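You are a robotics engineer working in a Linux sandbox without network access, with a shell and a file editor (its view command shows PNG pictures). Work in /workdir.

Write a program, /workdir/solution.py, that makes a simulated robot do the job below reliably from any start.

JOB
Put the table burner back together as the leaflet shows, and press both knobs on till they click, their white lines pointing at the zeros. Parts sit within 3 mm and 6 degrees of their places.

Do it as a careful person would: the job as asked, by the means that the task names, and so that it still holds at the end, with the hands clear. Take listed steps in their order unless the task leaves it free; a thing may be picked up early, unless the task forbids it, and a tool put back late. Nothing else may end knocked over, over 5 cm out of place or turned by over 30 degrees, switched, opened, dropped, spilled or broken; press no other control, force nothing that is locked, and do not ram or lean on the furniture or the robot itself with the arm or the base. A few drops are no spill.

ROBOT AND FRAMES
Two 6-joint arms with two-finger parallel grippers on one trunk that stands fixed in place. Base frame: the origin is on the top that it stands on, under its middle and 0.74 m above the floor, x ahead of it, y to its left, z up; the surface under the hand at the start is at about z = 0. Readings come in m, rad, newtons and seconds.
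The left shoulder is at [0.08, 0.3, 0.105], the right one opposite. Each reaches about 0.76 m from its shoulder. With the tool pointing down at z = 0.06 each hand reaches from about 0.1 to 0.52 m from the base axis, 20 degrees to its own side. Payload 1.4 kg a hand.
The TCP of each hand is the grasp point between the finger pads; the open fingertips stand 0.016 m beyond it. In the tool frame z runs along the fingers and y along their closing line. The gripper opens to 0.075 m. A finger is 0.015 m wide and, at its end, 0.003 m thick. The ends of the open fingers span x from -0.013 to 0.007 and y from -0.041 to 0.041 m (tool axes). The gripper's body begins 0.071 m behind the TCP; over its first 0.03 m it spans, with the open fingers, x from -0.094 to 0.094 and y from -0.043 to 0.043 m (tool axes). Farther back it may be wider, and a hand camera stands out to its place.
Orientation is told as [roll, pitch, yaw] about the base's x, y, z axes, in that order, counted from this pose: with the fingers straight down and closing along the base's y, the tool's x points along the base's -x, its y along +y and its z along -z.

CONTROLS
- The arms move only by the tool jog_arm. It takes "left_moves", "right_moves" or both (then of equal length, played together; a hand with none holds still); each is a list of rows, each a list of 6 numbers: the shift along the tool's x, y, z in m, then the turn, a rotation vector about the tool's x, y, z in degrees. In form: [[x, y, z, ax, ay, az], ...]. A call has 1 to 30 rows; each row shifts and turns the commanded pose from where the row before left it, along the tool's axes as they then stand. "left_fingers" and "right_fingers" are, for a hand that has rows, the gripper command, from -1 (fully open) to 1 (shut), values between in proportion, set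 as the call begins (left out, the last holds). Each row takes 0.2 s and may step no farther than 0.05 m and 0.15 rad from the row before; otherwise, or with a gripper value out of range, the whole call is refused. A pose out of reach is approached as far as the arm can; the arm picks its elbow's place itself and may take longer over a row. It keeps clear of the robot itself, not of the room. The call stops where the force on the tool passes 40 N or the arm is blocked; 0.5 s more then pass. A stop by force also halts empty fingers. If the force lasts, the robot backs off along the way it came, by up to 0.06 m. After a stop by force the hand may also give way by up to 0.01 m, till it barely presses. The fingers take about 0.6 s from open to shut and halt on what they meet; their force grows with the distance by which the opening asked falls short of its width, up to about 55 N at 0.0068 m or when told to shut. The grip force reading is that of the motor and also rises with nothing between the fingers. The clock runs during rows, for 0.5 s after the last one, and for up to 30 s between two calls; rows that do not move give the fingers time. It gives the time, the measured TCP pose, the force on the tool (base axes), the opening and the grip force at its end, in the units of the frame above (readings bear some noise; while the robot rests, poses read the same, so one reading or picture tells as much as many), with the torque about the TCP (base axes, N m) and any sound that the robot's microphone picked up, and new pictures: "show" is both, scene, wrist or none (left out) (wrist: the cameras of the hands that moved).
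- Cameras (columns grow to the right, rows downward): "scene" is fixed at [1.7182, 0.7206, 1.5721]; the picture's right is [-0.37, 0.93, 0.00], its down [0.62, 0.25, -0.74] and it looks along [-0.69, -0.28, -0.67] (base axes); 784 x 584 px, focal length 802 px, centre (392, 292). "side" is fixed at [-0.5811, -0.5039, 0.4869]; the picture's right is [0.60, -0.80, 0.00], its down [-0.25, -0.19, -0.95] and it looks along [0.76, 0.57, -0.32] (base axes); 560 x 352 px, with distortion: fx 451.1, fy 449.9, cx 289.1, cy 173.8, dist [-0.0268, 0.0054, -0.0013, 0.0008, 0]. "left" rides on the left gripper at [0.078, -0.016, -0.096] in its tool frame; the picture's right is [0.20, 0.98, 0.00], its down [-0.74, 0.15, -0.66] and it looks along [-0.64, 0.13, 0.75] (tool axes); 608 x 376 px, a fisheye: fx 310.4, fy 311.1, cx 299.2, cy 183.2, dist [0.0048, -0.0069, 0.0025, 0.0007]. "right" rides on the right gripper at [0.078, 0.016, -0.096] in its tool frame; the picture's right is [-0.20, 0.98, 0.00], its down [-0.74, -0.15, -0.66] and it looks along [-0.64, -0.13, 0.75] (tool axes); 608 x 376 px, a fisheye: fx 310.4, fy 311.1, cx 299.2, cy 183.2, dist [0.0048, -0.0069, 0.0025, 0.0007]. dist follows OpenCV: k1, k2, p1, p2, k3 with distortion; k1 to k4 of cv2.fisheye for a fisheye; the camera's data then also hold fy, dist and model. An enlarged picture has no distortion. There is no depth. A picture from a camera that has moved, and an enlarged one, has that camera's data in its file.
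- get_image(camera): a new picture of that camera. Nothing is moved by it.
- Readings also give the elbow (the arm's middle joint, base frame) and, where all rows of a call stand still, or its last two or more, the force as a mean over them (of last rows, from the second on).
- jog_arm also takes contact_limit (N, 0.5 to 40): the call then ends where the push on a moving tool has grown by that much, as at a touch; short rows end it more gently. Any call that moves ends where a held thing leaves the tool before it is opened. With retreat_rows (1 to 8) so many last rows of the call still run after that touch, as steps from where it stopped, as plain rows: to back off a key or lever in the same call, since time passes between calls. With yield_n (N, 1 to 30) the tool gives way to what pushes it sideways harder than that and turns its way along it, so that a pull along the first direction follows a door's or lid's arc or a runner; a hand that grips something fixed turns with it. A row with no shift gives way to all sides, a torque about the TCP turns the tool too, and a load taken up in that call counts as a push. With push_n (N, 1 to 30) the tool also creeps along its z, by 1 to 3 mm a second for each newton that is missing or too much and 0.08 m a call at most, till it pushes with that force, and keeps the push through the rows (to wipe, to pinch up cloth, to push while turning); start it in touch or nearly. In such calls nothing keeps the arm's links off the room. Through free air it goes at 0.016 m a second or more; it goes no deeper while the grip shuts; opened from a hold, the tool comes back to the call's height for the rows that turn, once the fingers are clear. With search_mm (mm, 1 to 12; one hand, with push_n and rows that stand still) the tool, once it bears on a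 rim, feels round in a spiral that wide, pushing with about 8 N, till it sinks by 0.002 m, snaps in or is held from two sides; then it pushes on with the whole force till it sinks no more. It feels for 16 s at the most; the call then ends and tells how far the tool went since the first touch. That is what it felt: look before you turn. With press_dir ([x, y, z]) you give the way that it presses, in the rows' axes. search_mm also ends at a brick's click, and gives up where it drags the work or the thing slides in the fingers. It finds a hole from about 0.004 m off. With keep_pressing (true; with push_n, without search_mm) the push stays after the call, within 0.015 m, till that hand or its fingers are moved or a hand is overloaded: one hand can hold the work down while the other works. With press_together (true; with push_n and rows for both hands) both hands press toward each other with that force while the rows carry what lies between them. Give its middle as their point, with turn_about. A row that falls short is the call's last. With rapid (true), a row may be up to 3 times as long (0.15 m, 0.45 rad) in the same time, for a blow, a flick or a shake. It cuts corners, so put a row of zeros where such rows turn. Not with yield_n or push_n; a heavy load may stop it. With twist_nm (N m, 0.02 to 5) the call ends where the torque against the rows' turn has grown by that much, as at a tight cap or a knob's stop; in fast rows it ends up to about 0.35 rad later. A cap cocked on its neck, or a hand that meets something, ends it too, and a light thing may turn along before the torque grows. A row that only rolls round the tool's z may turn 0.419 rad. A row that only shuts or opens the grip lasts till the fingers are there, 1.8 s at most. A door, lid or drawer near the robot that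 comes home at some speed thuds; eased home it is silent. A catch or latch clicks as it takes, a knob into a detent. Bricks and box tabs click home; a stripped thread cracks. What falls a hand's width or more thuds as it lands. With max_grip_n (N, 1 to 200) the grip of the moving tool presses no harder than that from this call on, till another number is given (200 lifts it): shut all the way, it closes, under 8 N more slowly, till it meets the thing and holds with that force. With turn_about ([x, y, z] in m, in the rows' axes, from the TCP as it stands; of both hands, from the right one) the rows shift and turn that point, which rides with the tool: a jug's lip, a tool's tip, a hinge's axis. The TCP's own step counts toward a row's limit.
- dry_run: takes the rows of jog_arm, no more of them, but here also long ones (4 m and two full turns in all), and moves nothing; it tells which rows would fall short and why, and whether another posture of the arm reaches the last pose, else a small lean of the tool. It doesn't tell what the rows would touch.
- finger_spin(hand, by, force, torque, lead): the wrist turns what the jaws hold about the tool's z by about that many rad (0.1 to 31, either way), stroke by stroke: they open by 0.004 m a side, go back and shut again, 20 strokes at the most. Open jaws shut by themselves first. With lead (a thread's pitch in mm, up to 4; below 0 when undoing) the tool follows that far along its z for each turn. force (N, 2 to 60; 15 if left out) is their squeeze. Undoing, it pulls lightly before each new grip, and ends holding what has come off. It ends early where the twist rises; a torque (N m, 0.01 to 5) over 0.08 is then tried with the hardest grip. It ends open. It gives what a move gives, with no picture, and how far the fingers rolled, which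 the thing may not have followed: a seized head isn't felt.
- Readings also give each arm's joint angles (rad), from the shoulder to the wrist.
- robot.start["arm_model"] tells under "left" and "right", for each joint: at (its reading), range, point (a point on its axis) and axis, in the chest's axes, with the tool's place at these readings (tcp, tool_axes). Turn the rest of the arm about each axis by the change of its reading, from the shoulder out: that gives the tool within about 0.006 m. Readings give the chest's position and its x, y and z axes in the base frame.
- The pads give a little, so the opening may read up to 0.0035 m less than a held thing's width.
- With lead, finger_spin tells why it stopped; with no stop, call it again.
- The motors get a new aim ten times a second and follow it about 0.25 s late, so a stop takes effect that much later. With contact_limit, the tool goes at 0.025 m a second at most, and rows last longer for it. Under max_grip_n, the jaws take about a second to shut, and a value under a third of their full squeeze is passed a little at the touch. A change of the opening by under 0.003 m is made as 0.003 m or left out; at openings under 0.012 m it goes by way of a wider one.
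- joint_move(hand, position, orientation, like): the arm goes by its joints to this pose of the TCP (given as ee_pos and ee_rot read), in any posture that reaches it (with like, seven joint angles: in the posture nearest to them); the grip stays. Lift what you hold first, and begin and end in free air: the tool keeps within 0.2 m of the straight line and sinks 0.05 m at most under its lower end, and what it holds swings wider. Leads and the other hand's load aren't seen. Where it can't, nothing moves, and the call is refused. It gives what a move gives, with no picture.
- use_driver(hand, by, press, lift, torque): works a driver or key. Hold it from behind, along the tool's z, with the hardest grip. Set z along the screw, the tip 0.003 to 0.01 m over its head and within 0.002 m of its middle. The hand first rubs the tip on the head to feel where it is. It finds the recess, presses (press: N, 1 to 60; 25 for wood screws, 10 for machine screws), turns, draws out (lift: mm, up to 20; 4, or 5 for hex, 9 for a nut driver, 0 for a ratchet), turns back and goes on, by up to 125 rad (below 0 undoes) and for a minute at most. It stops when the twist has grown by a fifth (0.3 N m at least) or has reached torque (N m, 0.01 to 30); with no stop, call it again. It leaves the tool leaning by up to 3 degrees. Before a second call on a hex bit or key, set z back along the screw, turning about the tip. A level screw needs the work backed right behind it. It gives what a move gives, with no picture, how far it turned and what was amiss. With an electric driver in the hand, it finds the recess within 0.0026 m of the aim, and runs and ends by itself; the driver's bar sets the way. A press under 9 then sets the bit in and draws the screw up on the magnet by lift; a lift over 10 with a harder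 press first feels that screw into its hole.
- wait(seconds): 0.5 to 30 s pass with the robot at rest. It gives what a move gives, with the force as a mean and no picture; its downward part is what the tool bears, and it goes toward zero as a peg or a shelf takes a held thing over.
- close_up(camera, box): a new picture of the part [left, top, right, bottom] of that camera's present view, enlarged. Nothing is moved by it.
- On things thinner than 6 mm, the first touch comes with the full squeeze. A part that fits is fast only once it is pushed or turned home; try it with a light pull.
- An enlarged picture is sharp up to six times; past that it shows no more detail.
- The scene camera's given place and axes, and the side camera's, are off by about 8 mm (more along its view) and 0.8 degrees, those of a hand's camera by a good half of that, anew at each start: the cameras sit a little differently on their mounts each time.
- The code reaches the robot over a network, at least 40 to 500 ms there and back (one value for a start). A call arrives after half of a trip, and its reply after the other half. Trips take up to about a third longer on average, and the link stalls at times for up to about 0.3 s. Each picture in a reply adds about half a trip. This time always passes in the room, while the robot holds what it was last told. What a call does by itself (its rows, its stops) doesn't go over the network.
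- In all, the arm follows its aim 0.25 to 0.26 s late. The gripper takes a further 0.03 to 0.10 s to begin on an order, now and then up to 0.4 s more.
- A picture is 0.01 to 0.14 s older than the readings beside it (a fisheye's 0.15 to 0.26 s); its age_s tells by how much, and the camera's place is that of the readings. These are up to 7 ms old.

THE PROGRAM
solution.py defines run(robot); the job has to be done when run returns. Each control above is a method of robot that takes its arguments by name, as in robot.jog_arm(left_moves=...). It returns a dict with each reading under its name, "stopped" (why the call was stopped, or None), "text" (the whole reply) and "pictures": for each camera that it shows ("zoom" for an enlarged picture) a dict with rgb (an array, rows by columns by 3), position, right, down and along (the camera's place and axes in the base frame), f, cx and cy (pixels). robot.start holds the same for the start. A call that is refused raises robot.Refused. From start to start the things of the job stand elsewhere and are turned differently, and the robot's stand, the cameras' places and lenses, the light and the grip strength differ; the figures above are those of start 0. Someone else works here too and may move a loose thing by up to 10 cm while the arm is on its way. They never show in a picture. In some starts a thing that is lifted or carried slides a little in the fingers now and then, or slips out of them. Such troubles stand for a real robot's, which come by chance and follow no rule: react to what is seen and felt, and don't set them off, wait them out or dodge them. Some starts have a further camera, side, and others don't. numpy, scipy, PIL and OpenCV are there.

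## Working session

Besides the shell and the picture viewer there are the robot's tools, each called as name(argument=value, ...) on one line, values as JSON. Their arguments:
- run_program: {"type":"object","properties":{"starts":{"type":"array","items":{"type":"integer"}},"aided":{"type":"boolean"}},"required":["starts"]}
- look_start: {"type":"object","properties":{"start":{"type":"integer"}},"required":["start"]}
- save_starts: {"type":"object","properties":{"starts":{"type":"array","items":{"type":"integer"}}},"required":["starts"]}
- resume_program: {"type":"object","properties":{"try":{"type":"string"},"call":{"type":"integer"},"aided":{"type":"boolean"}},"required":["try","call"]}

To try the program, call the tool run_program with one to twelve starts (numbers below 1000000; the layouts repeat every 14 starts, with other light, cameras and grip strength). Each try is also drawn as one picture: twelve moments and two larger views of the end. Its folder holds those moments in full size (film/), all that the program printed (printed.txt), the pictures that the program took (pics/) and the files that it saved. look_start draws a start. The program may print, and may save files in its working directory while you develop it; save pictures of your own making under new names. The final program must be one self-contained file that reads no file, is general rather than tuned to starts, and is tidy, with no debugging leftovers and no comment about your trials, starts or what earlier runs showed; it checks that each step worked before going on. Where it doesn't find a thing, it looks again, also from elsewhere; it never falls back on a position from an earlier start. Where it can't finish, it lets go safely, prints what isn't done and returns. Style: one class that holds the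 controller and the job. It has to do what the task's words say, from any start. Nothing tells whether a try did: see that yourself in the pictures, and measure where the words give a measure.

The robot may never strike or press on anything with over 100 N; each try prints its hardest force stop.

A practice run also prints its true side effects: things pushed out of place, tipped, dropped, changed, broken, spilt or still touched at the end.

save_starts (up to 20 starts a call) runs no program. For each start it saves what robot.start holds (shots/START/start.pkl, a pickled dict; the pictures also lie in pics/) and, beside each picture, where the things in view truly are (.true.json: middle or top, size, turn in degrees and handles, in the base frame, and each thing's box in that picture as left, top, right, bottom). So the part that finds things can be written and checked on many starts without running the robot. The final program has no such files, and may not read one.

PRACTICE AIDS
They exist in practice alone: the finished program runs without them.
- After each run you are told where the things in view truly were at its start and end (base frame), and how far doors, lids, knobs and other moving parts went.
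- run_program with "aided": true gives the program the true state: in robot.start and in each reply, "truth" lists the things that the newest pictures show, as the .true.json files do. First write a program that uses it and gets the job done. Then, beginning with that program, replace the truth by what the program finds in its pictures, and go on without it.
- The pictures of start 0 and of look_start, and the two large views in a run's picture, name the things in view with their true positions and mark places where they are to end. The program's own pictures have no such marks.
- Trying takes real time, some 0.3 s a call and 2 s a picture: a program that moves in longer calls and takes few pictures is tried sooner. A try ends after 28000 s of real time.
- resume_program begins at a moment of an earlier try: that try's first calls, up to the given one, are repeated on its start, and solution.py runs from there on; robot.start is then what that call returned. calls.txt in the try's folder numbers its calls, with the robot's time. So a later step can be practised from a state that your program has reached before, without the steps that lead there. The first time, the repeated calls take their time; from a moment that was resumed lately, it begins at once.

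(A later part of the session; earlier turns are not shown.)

View /workdir/pics/m1.png

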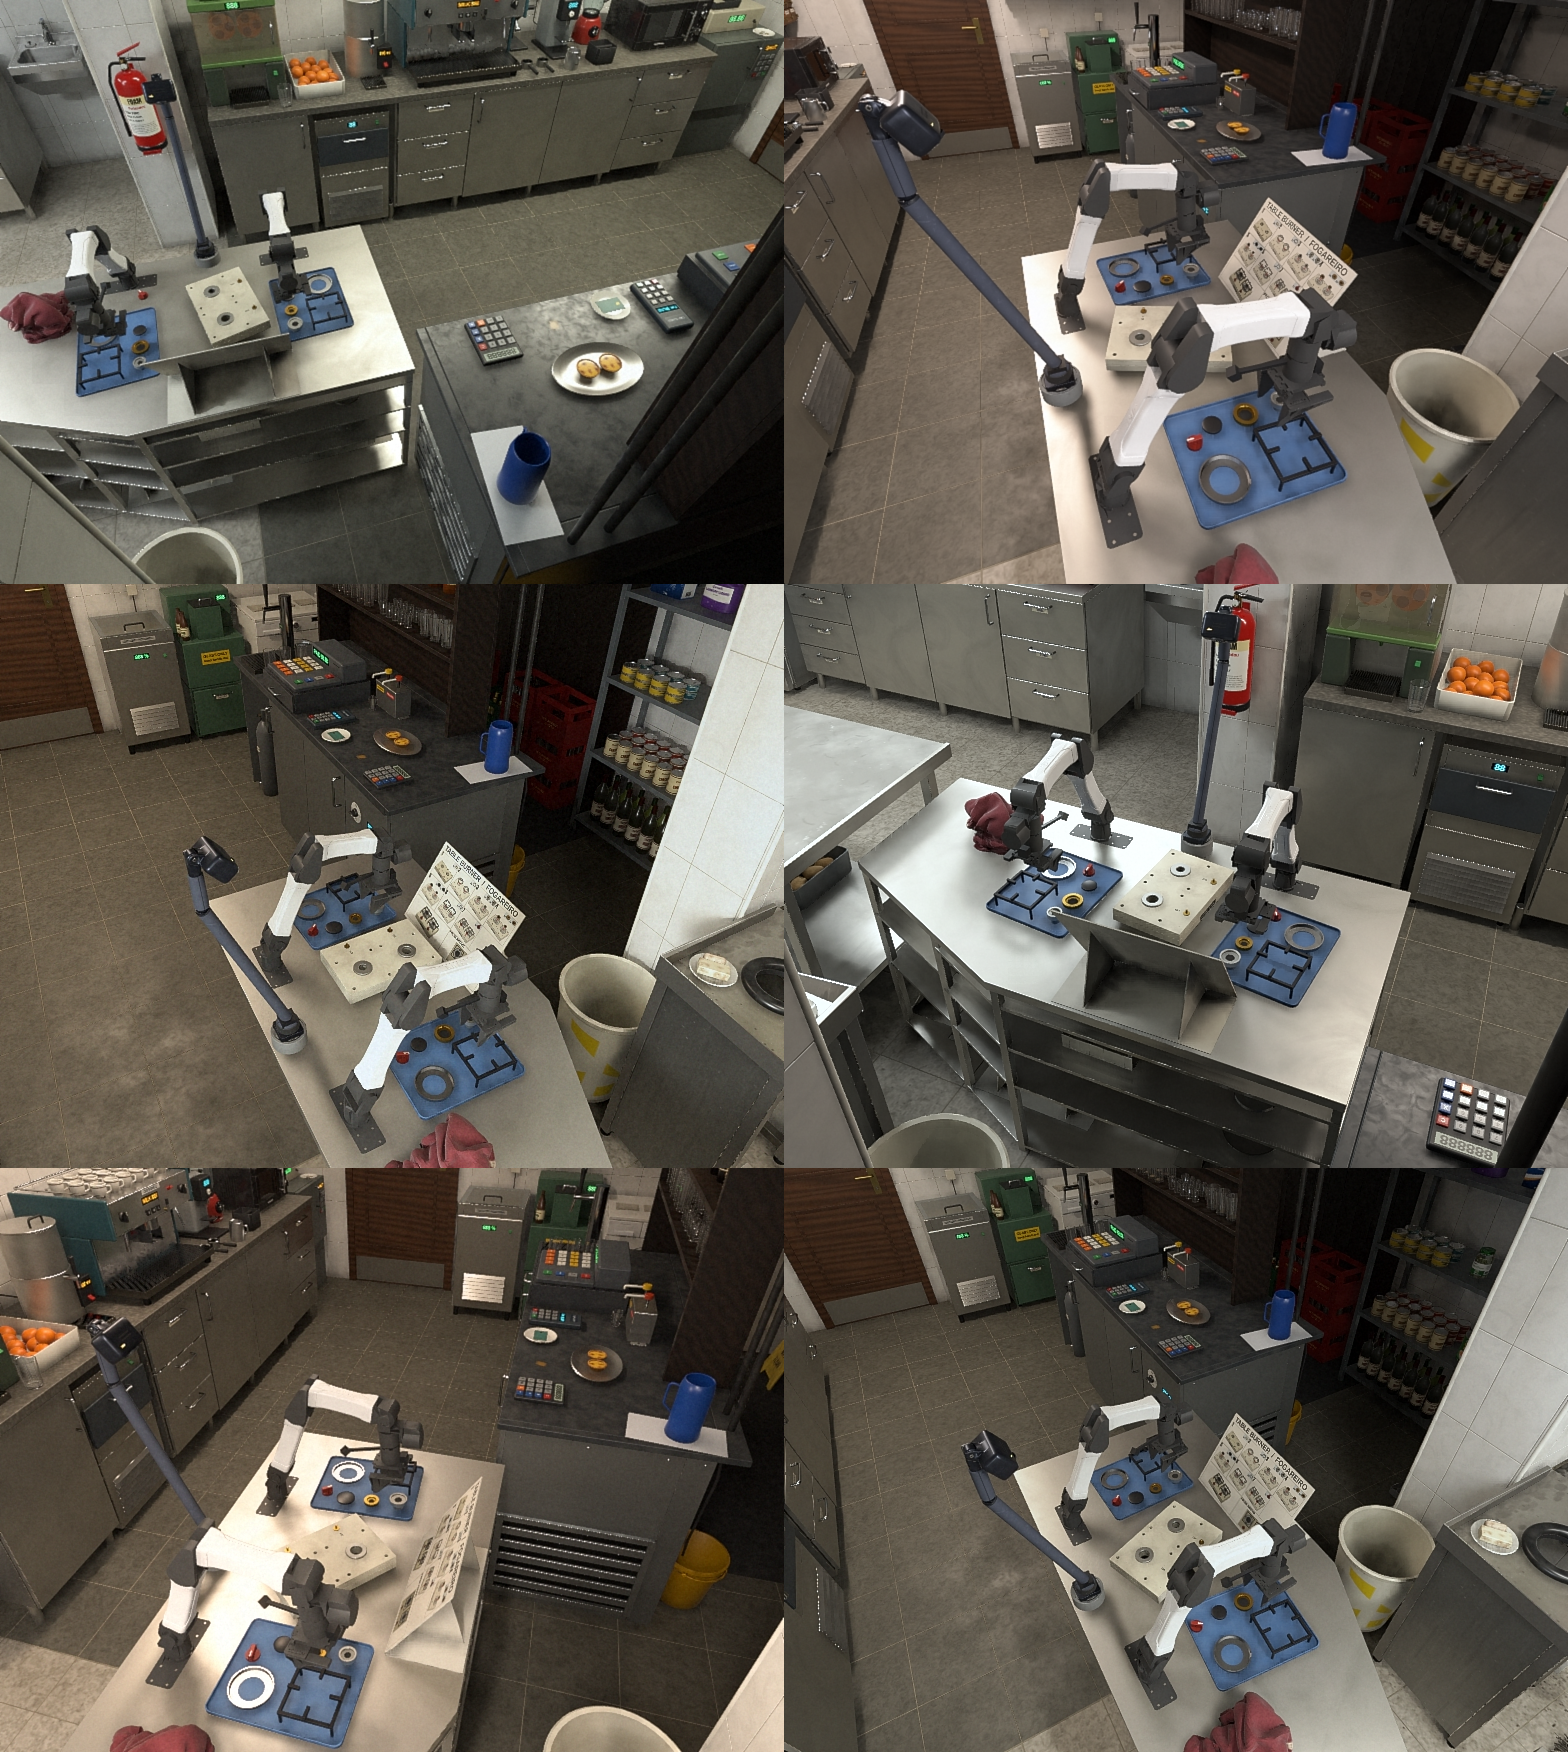

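```bash
cd /workdir && cat > solution.py <<'EOF'
import numpy as np
def run(robot):
    t = robot.start.get("truth")
    print(t)
    print([a for a in dir(robot) if not a.startswith('_')])
    r = robot.get_image(camera="scene")
    print({k:v for k,v in r.items() if k!='pictures'})
    cam = r['pictures']['scene']
    def proj(p):
        d=np.array(p)-cam['position']
        z=d@cam['along']
        return cam['cx']+cam['f']*(d@cam['right'])/z, cam['cy']+cam['f']*(d@cam['down'])/z
    for th in r['truth'] if isinstance(r['truth'],list) else r['truth']['things']:
        if th['name'] in ('burner leaflet','table burner','left burner tray','right burner tray'):
            u,v=proj(th['centre'])
            for w in (110,):
                z=robot.close_up(camera="scene", box=[int(u-w),int(v-w*.75),int(u+w),int(v+w*.75)])
                print(th['name'],{a:(b if a!='rgb' else b.shape) for a,b in z['pictures']['zoom'].items()})
            if th['name']=='burner leaflet':
                for du in (-45,45):
                    for dv in (-25,25):
                        w=60
                        robot.close_up(camera="scene", box=[int(u+du-w),int(v+dv-w*.75),int(u+du+w),int(v+dv+w*.75)])
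EOF
```

```text
(no output)
```

run_program(starts=[13], aided=true)

```text
start 13: the program ran to its end; ended at 3 s after 9 calls; force stops 0; side effects: none; picture: runs/002_start13/film.png
truly, at the start (base frame, m): table burner middle [0.296, 0.051, 0.033], turned 166.0 degrees; drip ring middle [0.221, 0.47, 0.011], turned -90.0 degrees; large burner body middle [0.414, 0.344, 0.022], turned -90.0 degrees; large flame crown middle [0.339, -0.181, 0.012], turned -87.0 degrees; large burner cap middle [0.246, 0.343, 0.011], turned -90.0 degrees; pan support middle [0.378, 0.465, 0.031], turned -90.0 degrees; drip ring middle [0.238, -0.313, 0.011], turned -87.0 degrees; small burner body middle [0.424, -0.177, 0.022], turned -87.0 degrees; small flame crown middle [0.329, 0.343, 0.012], turned -90.0 degrees; small burner cap middle [0.256, -0.185, 0.011], turned -87.0 degrees; pan support middle [0.395, -0.3, 0.031], turned -87.0 degrees; gas knob middle [0.179, 0.366, 0.016], turned -55.0 degrees; gas knob middle [0.183, -0.199, 0.016], turned -144.0 degrees; right burner tray middle [0.318, -0.257, 0.007], turned -87.0 degrees; left burner tray middle [0.304, 0.418, 0.007], turned -90.0 degrees; burner leaflet middle [0.595, 0.1, 0.133], turned -90.0 degrees
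truly, at the end (base frame, m): table burner middle [0.296, 0.051, 0.033], turned 166.0 degrees; drip ring middle [0.221, 0.47, 0.011], turned -90.0 degrees; large burner body middle [0.414, 0.344, 0.022], turned -90.0 degrees; large flame crown middle [0.339, -0.181, 0.012], turned -87.0 degrees; large burner cap middle [0.246, 0.343, 0.011], turned -90.0 degrees; pan support middle [0.378, 0.465, 0.031], turned -90.0 degrees; drip ring middle [0.238, -0.313, 0.011], turned -87.0 degrees; small burner body middle [0.424, -0.177, 0.022], turned -87.0 degrees; small flame crown middle [0.329, 0.343, 0.012], turned -90.0 degrees; small burner cap middle [0.256, -0.185, 0.011], turned -87.0 degrees; pan support middle [0.395, -0.3, 0.031], turned -87.0 degrees; gas knob middle [0.179, 0.366, 0.016], turned -55.0 degrees; gas knob middle [0.183, -0.199, 0.016], turned -144.0 degrees; right burner tray middle [0.318, -0.257, 0.007], turned -87.0 degrees; left burner tray middle [0.304, 0.418, 0.007], turned -90.0 degrees; burner leaflet middle [0.595, 0.1, 0.133], turned -90.0 degrees
 [0.102, 0.102, 0.013], 'yaw': -87.0, 'tilt': 0, 'foot_top_z': [0.004, 0.017]}, {'name': 'small burner body', 'centre': [0.424, -0.177, 0.022], 'size': [0.042, 0.042, 0.036], 'yaw': -87.0, 'tilt': 0, 'foot_top_z': [0.004, 0.04]}, {'name': 'small flame crown', 'centre': [0.329, 0.343, 0.012], 'size': [0.046, 0.046, 0.016], 'yaw': -90.0, 'tilt': 0, 'foot_top_z': [0.004, 0.021]}, {'name': 'small burner cap', 'centre': [0.256, -0.185, 0.011], 'size': [0.046, 0.046, 0.014], 'yaw': -87.0, 'tilt': 0, 'foot_top_z': [0.004, 0.018]}, {'name': 'pan support', 'centre': [0.395, -0.3, 0.031], 'size': [0.128, 0.128, 0.054], 'yaw': -87.0, 'tilt': 0, 'foot_top_z': [0.004, 0.058]}, {'name': 'gas knob', 'centre':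 [0.179, 0.366, 0.016], 'size': [0.033, 0.034, 0.024], 'yaw': -55.0, 'tilt': 0, 'foot_top_z': [0.004, 0.028]}, {'name': 'gas knob', 'centre': [0.183, -0.199, 0.016], 'size': [0.033, 0.034, 0.024], 'yaw': -144.0, 'tilt': 0, 'foot_top_z': [0.004, 0.028]}, {'name': 'right burner tray', 'centre': [0.318, -0.257, 0.007], 'size': [0.265, 0.325, 0.014], 'yaw': -87.0, 'tilt': 0, 'foot_top_z': [0.0, 0.014]}, {'name': 'left burner tray', 'centre': [0.304, 0.418, 0.007], 'size': [0.265, 0.325, 0.014], 'yaw': -90.0, 'tilt': 0, 'foot_top_z': [0.0, 0.014]}, {'name': 'burner leaflet', 'centre': [0.595, 0.1, 0.133], 'size': [0.42, 0.193, 0.265], 'yaw': -90.0, 'tilt': 0, 'foot_top_z': [0.0, 0.265]}]}
table burner {'position': array([-0.0872,  0.0135,  0.6217]), 'right': array([ 0.182 , -0.9833,  0.    ]), 'down': array([-0.8365, -0.1548, -0.5257]), 'along': array([ 0.5169,  0.0956, -0.8507]), 'f': 1136.1, 'cx': 338.9, 'cy': 322.1, 'age_s': 0.045, 'rgb': (584, 784, 3)}
right burner tray {'position': array([-0.0872,  0.0135,  0.6217]), 'right': array([ 0.182 , -0.9833,  0.    ]), 'down': array([-0.8365, -0.1548, -0.5257]), 'along': array([ 0.5169,  0.0956, -0.8507]), 'f': 1136.1, 'cx': -153.1, 'cy': 251.3, 'age_s': 0.029, 'rgb': (584, 784, 3)}
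left burner tray {'position': array([-0.0872,  0.0135,  0.6217]), 'right': array([ 0.182 , -0.9833,  0.    ]), 'down': array([-0.8365, -0.1548, -0.5257]), 'along': array([ 0.5169,  0.0956, -0.8507]), 'f': 1136.1, 'cx': 880.4, 'cy': 392.9, 'age_s': 0.034, 'rgb': (584, 784, 3)}
burner leaflet {'position': array([-0.0872,  0.0135,  0.6217]), 'right': array([ 0.182 , -0.9833,  0.    ]), 'down': array([-0.8365, -0.1548, -0.5257]), 'along': array([ 0.5169,  0.0956, -0.8507]), 'f': 1136.1, 'cx': 335.4, 'cy': 771.6, 'age_s': 0.028, 'rgb': (584, 784, 3)}
```

```bash
cd /workdir && ls -R runs/002_start13 | head -50; cat runs/002_start13/calls.txt; sed -n 2p runs/002_start13/printed.txt | cut -c1-600
```

```text
runs/002_start13:
calls.txt
film
film.png
pics
printed.txt
solution.py

runs/002_start13/film:
00_0s.png
01_0s.png
02_0s.png
03_0s.png
04_0s.png
05_0s.png
06_0s.png
07_0s.png
08_0s.png
09_3s.png
10_3s.png
11_3s.png

runs/002_start13/pics:
000_left.json
000_left.png
000_right.json
000_right.png
000_scene.json
000_scene.png
000_side.json
000_side.png
001_scene.json
001_scene.png
002_zoom.json
002_zoom.png
003_zoom.json
003_zoom.png
004_zoom.json
004_zoom.png
005_zoom.json
005_zoom.png
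006_zoom.json
006_zoom.png
007_zoom.json
007_zoom.png
008_zoom.json
008_zoom.png
009_zoom.json
009_zoom.png
1 0.1 s get_image
2 0.5 s close_up
3 0.9 s close_up
4 1.2 s close_up
5 1.6 s close_up
6 1.9 s close_up
7 2.3 s close_up
8 2.6 s close_up
9 3.0 s close_up
['Refused', 'start']
```

View /workdir/runs/002_start13/pics/005_zoom.png

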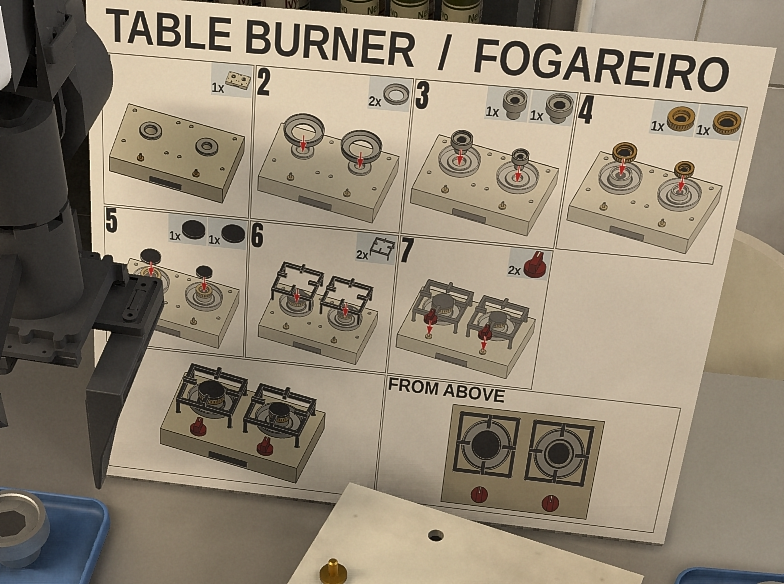

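View /workdir/runs/002_start13/pics/002_zoom.png

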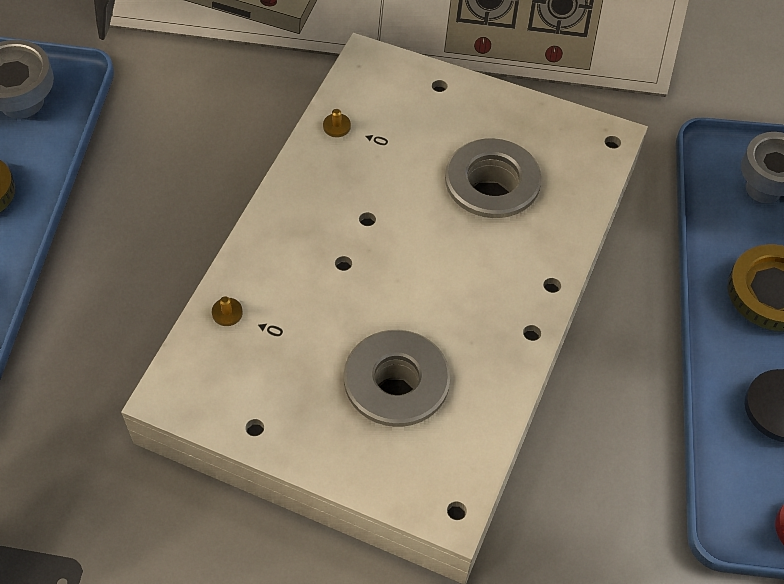

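View /workdir/runs/002_start13/pics/006_zoom.png

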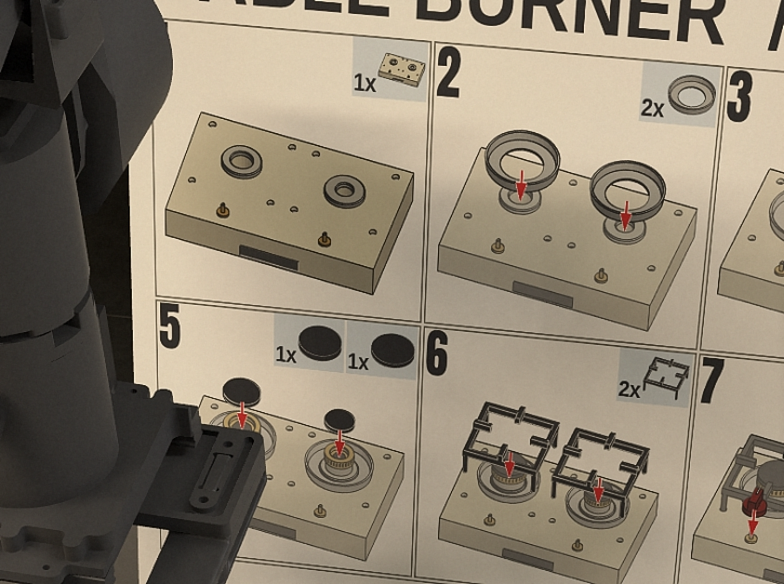

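View /workdir/runs/002_start13/pics/008_zoom.png

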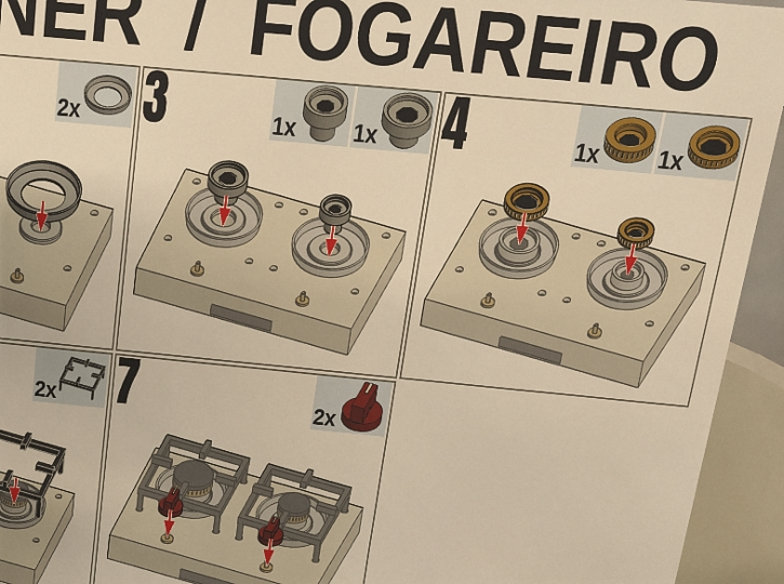

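View /workdir/runs/002_start13/pics/009_zoom.png

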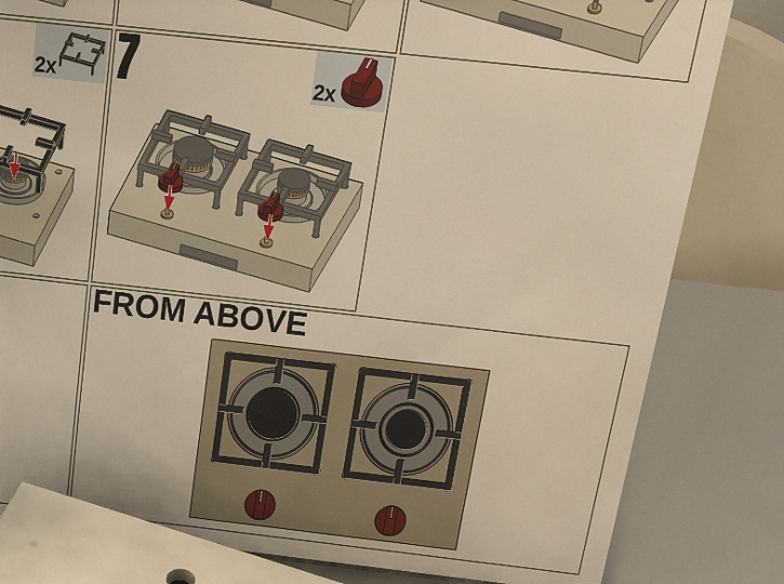

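View /workdir/runs/002_start13/pics/003_zoom.png

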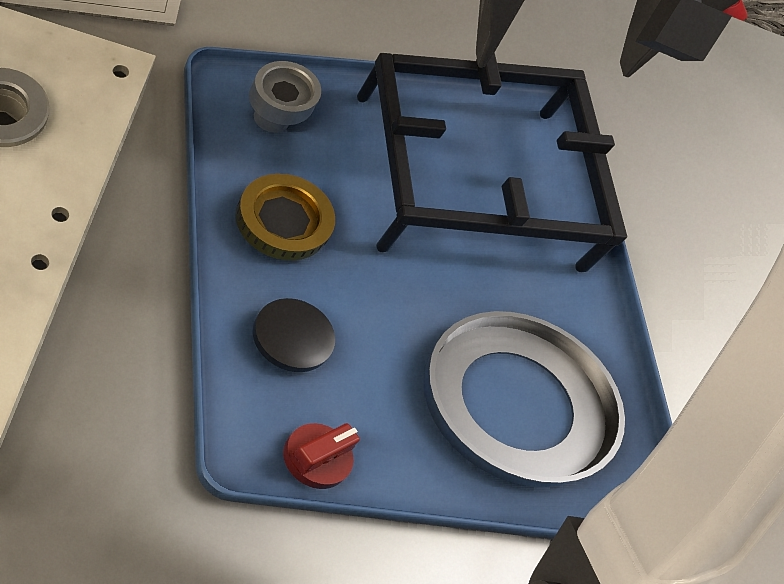

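View /workdir/runs/002_start13/film.png

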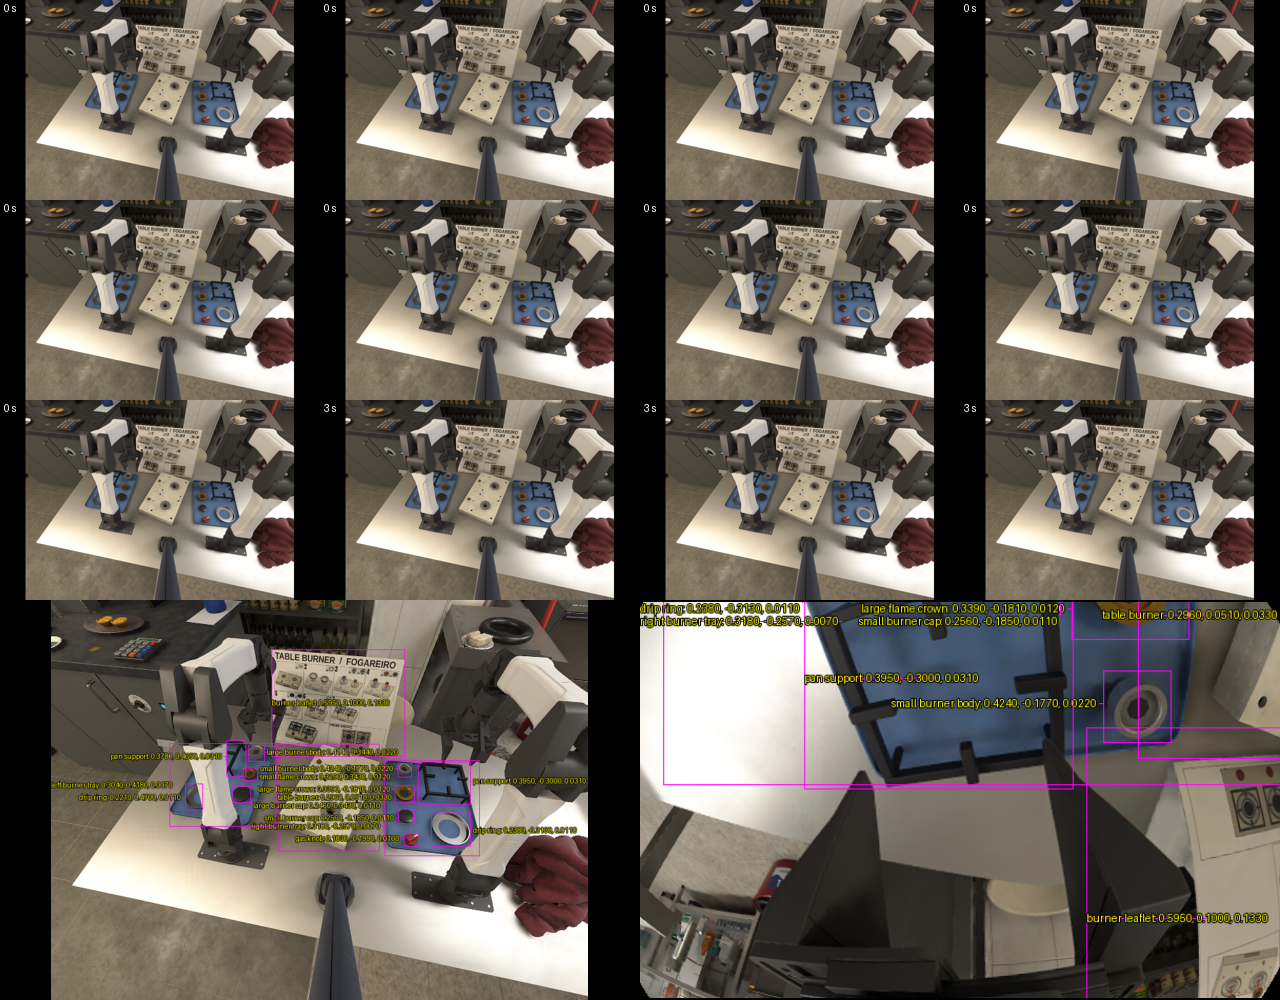

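```bash
mkdir -p /workdir/dev && cd /workdir/dev && cat > kin.py <<'EOF'
import numpy as np, pickle
from scipy.spatial.transform import Rotation as Rot
R0=np.diag([-1.,1,-1])
IDX=[0,1,3,4,5,6]
def rodr(v):
    return Rot.from_rotvec(v).as_matrix()
class Kin:
    def __init__(s,start,side):
        m=start['arm_model'][side]
        s.at=np.array(m['at'])[IDX]; s.rng=np.array(m['range'])[IDX]
        s.c=np.array(start['chest position'])
        s.pt=np.array(m['point'])[IDX]+s.c; s.ax=np.array(m['axis'])[IDX]
        s.ax/=np.linalg.norm(s.ax,axis=1)[:,None]
        s.tcp=np.array(m['tcp'])+s.c; s.R=np.array(m['tool_axes']).T
    def fk(s,q,full=False):
        R=np.eye(3);t=np.zeros(3);P=[];A=[]
        for i in range(6):
            P.append(R@s.pt[i]+t);A.append(R@s.ax[i])
            Ri=rodr(s.ax[i]*(q[i]-s.at[i]))
            t=t+R@(s.pt[i]-Ri@s.pt[i]);R=R@Ri
        p=R@s.tcp+t
        if full: return p,R@s.R,np.array(P),np.array(A)
        return p,R@s.R
    def ik(s,p,R,q=None):
        q=s.at.copy() if q is None else q.copy()
        for it in range(60):
            pp,RR,P,A=s.fk(q,True)
            e=np.r_[p-pp,0.3*Rot.from_matrix(R@RR.T).as_rotvec()]
            if np.linalg.norm(e)<1e-5:break
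            J=np.r_[np.cross(A,pp-P).T,0.3*A.T]
            dq=np.linalg.solve(J.T@J+1e-5*np.eye(6),J.T@e)
            q=np.clip(q+dq*min(1,0.4/np.abs(dq).max()),s.rng[:,0],s.rng[:,1])
        return q,np.linalg.norm(e)
if __name__=='__main__':
    st=pickle.load(open('../shots/0/start.pkl','rb'))
    k=Kin(st,'left')
    for tilt in (-15,0,10,20,30):
        print('tilt out',tilt)
        for z in (0.01,0.05,0.08,0.11,0.14,0.17,0.2,0.25,0.3):
            ok=[r for r in np.arange(0.04,0.65,0.01) if k.ik(np.array([0.06+r,0.3,z]),rodr([0,-np.radians(tilt),0])@R0)[1]<1e-4]
            print('  z',z,(round(min(ok),2),round(max(ok),2),len(ok)) if ok else None)
EOF
python3 kin.py
python3 - <<'EOF'
import json,numpy as np
for s in range(14):
    t=json.load(open(f'/workdir/shots/{s}/pics/000_scene.true.json'))['things']
    b=t[0];a=np.radians(b['yaw']);R=np.array([[np.cos(a),-np.sin(a)],[np.sin(a),np.cos(a)]])
    out=[]
    for n,l in (('L',(-.075,.028)),('S',(.075,.028)),('kL',(-.075,-.075)),('kS',(.075,-.075))):
        p=b['centre'][:2]+R@l
        out.append(f"{n} {np.linalg.norm(p-[.06,.3]):.2f}/{np.linalg.norm(p-[.06,-.3]):.2f}")
    pr=[f"{np.linalg.norm(np.array(x['centre'][:2])-[.06,.3*np.sign(x['centre'][1])]):.2f}" for x in t[1:13]]
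    print(s,out,' '.join(pr))
EOF
```

```text
tilt out -15
  z 0.01 (np.float64(0.04), np.float64(0.39), 36)
  z 0.05 (np.float64(0.04), np.float64(0.36), 33)
  z 0.08 (np.float64(0.04), np.float64(0.32), 29)
  z 0.11 (np.float64(0.06), np.float64(0.27), 22)
  z 0.14 None
  z 0.17 None
  z 0.2 None
  z 0.25 None
  z 0.3 None
tilt out 0
  z 0.01 (np.float64(0.04), np.float64(0.46), 43)
  z 0.05 (np.float64(0.04), np.float64(0.45), 42)
  z 0.08 (np.float64(0.04), np.float64(0.42), 39)
  z 0.11 (np.float64(0.05), np.float64(0.4), 36)
  z 0.14 (np.float64(0.09), np.float64(0.36), 28)
  z 0.17 (np.float64(0.16), np.float64(0.29), 14)
  z 0.2 None
  z 0.25 None
  z 0.3 None
tilt out 10
  z 0.01 (np.float64(0.04), np.float64(0.51), 48)
  z 0.05 (np.float64(0.04), np.float64(0.49), 46)
  z 0.08 (np.float64(0.04), np.float64(0.48), 45)
  z 0.11 (np.float64(0.04), np.float64(0.46), 43)
  z 0.14 (np.float64(0.07), np.float64(0.44), 38)
  z 0.17 (np.float64(0.11), np.float64(0.4), 30)
  z 0.2 (np.float64(0.16), np.float64(0.34), 19)
  z 0.25 None
  z 0.3 None
tilt out 20
  z 0.01 (np.float64(0.04), np.float64(0.55), 52)
  z 0.05 (np.float64(0.04), np.float64(0.54), 51)
  z 0.08 (np.float64(0.04), np.float64(0.52), 49)
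  z 0.11 (np.float64(0.04), np.float64(0.51), 48)
  z 0.14 (np.float64(0.06), np.float64(0.49), 44)
  z 0.17 (np.float64(0.08), np.float64(0.47), 40)
  z 0.2 (np.float64(0.11), np.float64(0.44), 34)
  z 0.25 (np.float64(0.2), np.float64(0.35), 16)
  z 0.3 None
tilt out 30
  z 0.01 (np.float64(0.06), np.float64(0.6), 55)
  z 0.05 (np.float64(0.04), np.float64(0.58), 55)
  z 0.08 (np.float64(0.04), np.float64(0.57), 54)
  z 0.11 (np.float64(0.04), np.float64(0.56), 53)
  z 0.14 (np.float64(0.05), np.float64(0.54), 50)
  z 0.17 (np.float64(0.06), np.float64(0.52), 47)
  z 0.2 (np.float64(0.08), np.float64(0.5), 43)
  z 0.25 (np.float64(0.13), np.float64(0.45), 33)
  z 0.3 (np.float64(0.23), np.float64(0.35), 13)
0 ['L 0.25/0.53', 'S 0.38/0.45', 'kL 0.21/0.45', 'kS 0.36/0.36'] 0.30 0.36 0.30 0.22 0.40 0.17 0.38 0.29 0.23 0.33 0.19 0.16
1 ['L 0.41/0.48', 'S 0.34/0.36', 'kL 0.34/0.54', 'kS 0.25/0.44'] 0.23 0.41 0.35 0.24 0.38 0.27 0.44 0.32 0.27 0.41 0.17 0.10
2 ['L 0.42/0.43', 'S 0.29/0.40', 'kL 0.39/0.53', 'kS 0.24/0.50'] 0.26 0.41 0.34 0.24 0.40 0.23 0.42 0.32 0.26 0.38 0.18 0.20
3 ['L 0.42/0.56', 'S 0.30/0.47', 'kL 0.39/0.64', 'kS 0.24/0.56'] 0.27 0.41 0.35 0.25 0.41 0.22 0.43 0.33 0.27 0.38 0.19 0.21
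4 ['L 0.40/0.41', 'S 0.31/0.34', 'kL 0.35/0.50', 'kS 0.22/0.44'] 0.24 0.39 0.34 0.22 0.38 0.22 0.42 0.30 0.27 0.37 0.16 0.20
5 ['L 0.40/0.51', 'S 0.41/0.36', 'kL 0.29/0.52', 'kS 0.31/0.37'] 0.24 0.39 0.33 0.22 0.38 0.22 0.42 0.30 0.25 0.38 0.16 0.18
6 ['L 0.32/0.35', 'S 0.37/0.47', 'kL 0.42/0.29', 'kS 0.46/0.43'] 0.24 0.41 0.34 0.24 0.38 0.23 0.43 0.32 0.26 0.39 0.17 0.19
7 ['L 0.46/0.41', 'S 0.47/0.26', 'kL 0.35/0.42', 'kS 0.37/0.28'] 0.23 0.37 0.34 0.20 0.36 0.28 0.43 0.29 0.26 0.42 0.14 0.13
8 ['L 0.39/0.47', 'S 0.32/0.36', 'kL 0.31/0.54', 'kS 0.23/0.44'] 0.27 0.40 0.32 0.23 0.40 0.22 0.41 0.31 0.24 0.37 0.18 0.18
9 ['L 0.54/0.18', 'S 0.41/0.29', 'kL 0.60/0.27', 'kS 0.48/0.36'] 0.26 0.45 0.36 0.29 0.41 0.34 0.44 0.37 0.28 0.46 0.22 0.16
10 ['L 0.35/0.57', 'S 0.40/0.43', 'kL 0.25/0.54', 'kS 0.32/0.39'] 0.33 0.39 0.36 0.25 0.43 0.23 0.44 0.32 0.29 0.39 0.22 0.14
11 ['L 0.38/0.46', 'S 0.36/0.33', 'kL 0.29/0.51', 'kS 0.25/0.39'] 0.25 0.41 0.35 0.25 0.40 0.24 0.43 0.33 0.27 0.39 0.18 0.12
12 ['L 0.37/0.44', 'S 0.25/0.40', 'kL 0.33/0.54', 'kS 0.19/0.51'] 0.27 0.39 0.33 0.22 0.39 0.23 0.41 0.31 0.25 0.38 0.17 0.18
13 ['L 0.42/0.43', 'S 0.30/0.38', 'kL 0.38/0.52', 'kS 0.24/0.48'] 0.23 0.36 0.30 0.19 0.36 0.18 0.38 0.27 0.23 0.34 0.14 0.16
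```

```bash
cd /workdir/dev && sed -n '1,/^if __name__/p' kin.py | head -n -1 > base.py && cat >> base.py <<'EOF'
def ee_R(rot):
    return Rot.from_euler('xyz',rot).as_matrix()@R0
def toolR(yaw,tilt):
    return rodr([0,0,yaw])@rodr([0,-tilt,0])@R0
class Dev:
    def __init__(s,robot):
        s.r=robot; s.last=robot.start; s.log=[('start',{},s.strip(robot.start),None)]
        s.cmd={h:(np.array(s.last[h+'_ee_pos']),ee_R(s.last[h+'_ee_rot'])) for h in ('left','right')}
    def strip(s,r):
        return r
    def call(s,name,**kw):
        r=getattr(s.r,name)(**kw)
        if 'left_ee_pos' in r: s.last=r
        s.log.append((name,kw,s.strip(r),dict(s.cmd)))
        return r
    def pose(s,h): return np.array(s.last[h+'_ee_pos']),ee_R(s.last[h+'_ee_rot'])
    def go(s,h,p,R,step=0.03,still=0,**kw):
        p0,Ra=s.cmd[h]; p=np.array(p,float)
        rv=Rot.from_matrix(Ra.T@R).as_rotvec()
        n=max(1,int(np.ceil(max(np.linalg.norm(p-p0)/step,np.linalg.norm(rv)/0.13))))
        rows=[]
        for i in range(n):
            Ri=Ra@rodr(rv*i/n)
            rows.append([float(x) for x in np.r_[Ri.T@(p-p0)/n,np.degrees(rv/n)]])
        rows+=[[0.]*6]*still
        s.cmd[h]=(p,R)
        if 'fingers' in kw: kw[h+'_fingers']=kw.pop('fingers')
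        for i in range(0,len(rows),30):
            r=s.call('jog_arm',**{h+'_moves':rows[i:i+30]},**kw)
        pm,Rm=s.pose(h)
        print(len(s.log)-1,h,'t',r['time'],'cmd',np.round(p,4),'err',np.round((pm-p)*1000,1),np.round(np.degrees(Rot.from_matrix(Rm@R.T).as_rotvec()),1),'F',r[h+'_contact_force'],'op',r[h+'_opening'],r[h+'_finger_force'],r['stopped'] or '')
        return r
    def save(s):
        pickle.dump(s.log,open('log.pkl','wb'))
BASE={'left':np.array([.06,.3]),'right':np.array([.06,-.3])}
def radial(h,p):
    d=np.array(p[:2])-BASE[h]; return np.arctan2(d[1],d[0])
EOF
cat base.py > ../solution.py && cat >> ../solution.py <<'EOF'
def run(robot):
    d=Dev(robot)
    try:
        h='left'
        for p,tilt in (([.3,.3,.15],10),([.25,.12,.16],5),([.33,.08,.15],10),([.38,.02,.13],20),([.30,.05,.11],20),([.22,.04,.10],20),([.22,.04,.10],0)):
            r=d.go(h,p,toolR(radial(h,p),np.radians(tilt)),still=2,show='wrist')
        print(r['text'])
        z=d.call('close_up',camera=h,box=[204,60,404,184])
        print(z['text'],{a:(b if a!='rgb' else b.shape) for a,b in z['pictures']['zoom'].items()})
        z=d.call('close_up',camera=h,box=[154,0,454,300])
        print({a:(b if a!='rgb' else b.shape) for a,b in z['pictures']['zoom'].items()})
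        z=d.call('close_up',camera=h,box=[0,0,608,376])
        print({a:(b if a!='rgb' else b.shape) for a,b in z['pictures']['zoom'].items()})
        p=np.array([.3,.05,.11]);R=toolR(radial(h,p),np.radians(20))
        d.go(h,p,R)
        d.go(h,p,R)
        d.go(h,p,R)
        a=radial(h,p)
        for ax in ([np.cos(a),np.sin(a),0],[-np.sin(a),np.cos(a),0],[0,0,1]):
            for k in (2,4,6,8,9,10,11,12,10,8,6,4,2,0,-2,-4,0):
                d.go(h,p+np.array(ax)*k*1e-3,R)
        for f in (-.5,0,.5,1):
            d.go(h,p,R,still=3,fingers=f,show='wrist')
    finally:
        d.save()
EOF
```

```text
(no output)
```

run_program(starts=[13], aided=true)

```text
start 13: the program ran to its end; ended at 75 s after 68 calls; force stops 0; side effects: none; picture: runs/003_start13/film.png
truly, at the start (base frame, m): table burner middle [0.296, 0.051, 0.033], turned 166.0 degrees; drip ring middle [0.221, 0.47, 0.011], turned -90.0 degrees; large burner body middle [0.414, 0.344, 0.022], turned -90.0 degrees; large flame crown middle [0.339, -0.181, 0.012], turned -87.0 degrees; large burner cap middle [0.246, 0.343, 0.011], turned -90.0 degrees; pan support middle [0.378, 0.465, 0.031], turned -90.0 degrees; drip ring middle [0.238, -0.313, 0.011], turned -87.0 degrees; small burner body middle [0.424, -0.177, 0.022], turned -87.0 degrees; small flame crown middle [0.329, 0.343, 0.012], turned -90.0 degrees; small burner cap middle [0.256, -0.185, 0.011], turned -87.0 degrees; pan support middle [0.395, -0.3, 0.031], turned -87.0 degrees; gas knob middle [0.179, 0.366, 0.016], turned -55.0 degrees; gas knob middle [0.183, -0.199, 0.016], turned -144.0 degrees; right burner tray middle [0.318, -0.257, 0.007], turned -87.0 degrees; left burner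 tray middle [0.304, 0.418, 0.007], turned -90.0 degrees; burner leaflet middle [0.595, 0.1, 0.133], turned -90.0 degrees
truly, at the end (base frame, m): table burner middle [0.296, 0.051, 0.033], turned 166.0 degrees; drip ring middle [0.221, 0.47, 0.011], turned -90.0 degrees; large burner body middle [0.414, 0.344, 0.022], turned -90.0 degrees; large flame crown middle [0.339, -0.181, 0.012], turned -87.0 degrees; large burner cap middle [0.246, 0.343, 0.011], turned -90.0 degrees; pan support middle [0.378, 0.465, 0.031], turned -90.0 degrees; drip ring middle [0.238, -0.313, 0.011], turned -87.0 degrees; small burner body middle [0.424, -0.177, 0.022], turned -87.0 degrees; small flame crown middle [0.329, 0.343, 0.012], turned -90.0 degrees; small burner cap middle [0.256, -0.185, 0.011], turned -87.0 degrees; pan support middle [0.395, -0.3, 0.031], turned -87.0 degrees; gas knob middle [0.179, 0.366, 0.016], turned -55.0 degrees; gas knob middle [0.183, -0.199, 0.016], turned -144.0 degrees; right burner tray middle [0.318, -0.257, 0.007], turned -87.0 degrees; burner leaflet middle [0.595, 0.1, 0.133], turned -90.0 degrees; red staff t-shirt middle [0.138, -0.537, 0.044], its own corners (two of the hem, then the upper outer ends) [[0.129, -0.443, 0.005], [0.157, -0.547, 0.002], [0.008, -0.456, 0.012], [0.197, -0.467, 0.001]], the middle of its top edge [0.105, -0.648, 0.005], 12% lying open
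2 0.11  ] err [-0.1  0.1  0.7] [-0.1 -0.1 -0.4] F [-0.7, 1.5, 0.1] op 0.0749 0.0 
47 left t 51.1 cmd [0.3  0.05 0.11] err [-0.6 -0.5  0.2] [-0.  -0.1 -0.2] F [0.2, 0.4, 1.2] op 0.0749 0.0 
48 left t 52.0 cmd [0.3   0.05  0.112] err [ 0.2 -0.4  0. ] [-0.1 -0.2 -0.1] F [2.4, -2.6, 1.0] op 0.0749 0.0 
49 left t 53.0 cmd [0.3   0.05  0.114] err [ 0.4 -0.6 -0.4] [-0.1 -0.2 -0.1] F [-0.2, 0.6, -0.4] op 0.0749 0.1 
50 left t 53.9 cmd [0.3   0.05  0.116] err [-0.1 -0.5 -0.8] [-0.  -0.2 -0.2] F [0.2, 1.0, -0.2] op 0.0749 0.1 
51 left t 54.9 cmd [0.3   0.05  0.118] err [-0.3  0.  -0.5] [-0.  -0.2 -0.2] F [-1.6, 1.2, -1.3] op 0.0749 0.0 
52 left t 55.8 cmd [0.3   0.05  0.119] err [-0.3  0.2 -0.4] [-0.  -0.2 -0.2] F [-0.6, 0.9, -1.6] op 0.0749 0.1 
53 left t 56.8 cmd [0.3  0.05 0.12] err [-0.2 -0.4  0.1] [-0.  -0.2 -0.2] F [-0.3, 0.9, 0.4] op 0.0749 0.1 
54 left t 57.7 cmd [0.3   0.05  0.121] err [ 0.  -0.4  0.1] [-0.  -0.2 -0.2] F [-0.3, 1.0, -0.9] op 0.0749 0.1 
55 left t 58.6 cmd [0.3   0.05  0.122] err [-0.8  0.  -0.5] [-0.  -0.2 -0.3] F [0.1, -0.3, 0.2] op 0.0749 0.1 
56 left t 59.6 cmd [0.3  0.05 0.12] err [-0.9 -0.3  0.7] [-0.  -0.2 -0.3] F [0.1, -0.4, 1.1] op 0.0749 0.1 
57 left t 60.5 cmd [0.3   0.05  0.118] err [-1.8  0.5 -0.3] [ 0.2 -0.1 -0.3] F [-0.4, -0.6, 0.7] op 0.0749 0.0 
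58 left t 61.4 cmd [0.3   0.05  0.116] err [-1.6  0.9  0.4] [ 0.1  0.  -0.2] F [1.0, -0.5, 0.8] op 0.0749 0.0 
59 left t 62.4 cmd [0.3   0.05  0.114] err [-1.1  0.6  0.1] [ 0.1 -0.1 -0.2] F [1.3, -2.0, 0.7] op 0.0749 0.1 
60 left t 63.4 cmd [0.3   0.05  0.112] err [-1.6  0.9 -0.2] [ 0.2  0.  -0.2] F [0.9, -0.4, 0.2] op 0.0749 0.0 
61 left t 64.4 cmd [0.3  0.05 0.11] err [-1.7  1.2 -0.5] [ 0.2  0.  -0.2] F [1.0, -0.6, -0.1] op 0.0749 0.0 
62 left t 65.3 cmd [0.3   0.05  0.108] err [-2.   0.5  0.4] [ 0.2  0.  -0.3] F [1.4, -0.6, 0.0] op 0.0749 0.0 
63 left t 66.3 cmd [0.3   0.05  0.106] err [-1.1  0.1  0.9] [ 0.1 -0.1 -0.3] F [-0.4, -0.2, 0.9] op 0.0749 0.0 
64 left t 67.2 cmd [0.3  0.05 0.11] err [-1.5  0.1 -0.4] [ 0.1 -0.1 -0.3] F [-0.4, 0.2, -1.8] op 0.0749 0.1 
65 left t 69.0 cmd [0.3  0.05 0.11] err [-1.3  0.   0.1] [-0.  -0.1 -0.3] F [-0.8, 0.2, -0.5] op 0.0559 0.1 
66 left t 70.8 cmd [0.3  0.05 0.11] err [-1.2  0.1  0.1] [-0.  -0.1 -0.3] F [-0.3, 0.2, 0.0] op 0.038 0.1 
67 left t 72.7 cmd [0.3  0.05 0.11] err [-1.2  0.1  0. ] [-0.  -0.1 -0.3] F [0.5, -0.1, 0.4] op 0.019 0.1 
68 left t 74.6 cmd [0.3  0.05 0.11] err [-0.9  0.   0.3] [ 0.1 -0.1 -0.2] F [0.5, 0.3, 0.9] op 0.0 46.1
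```

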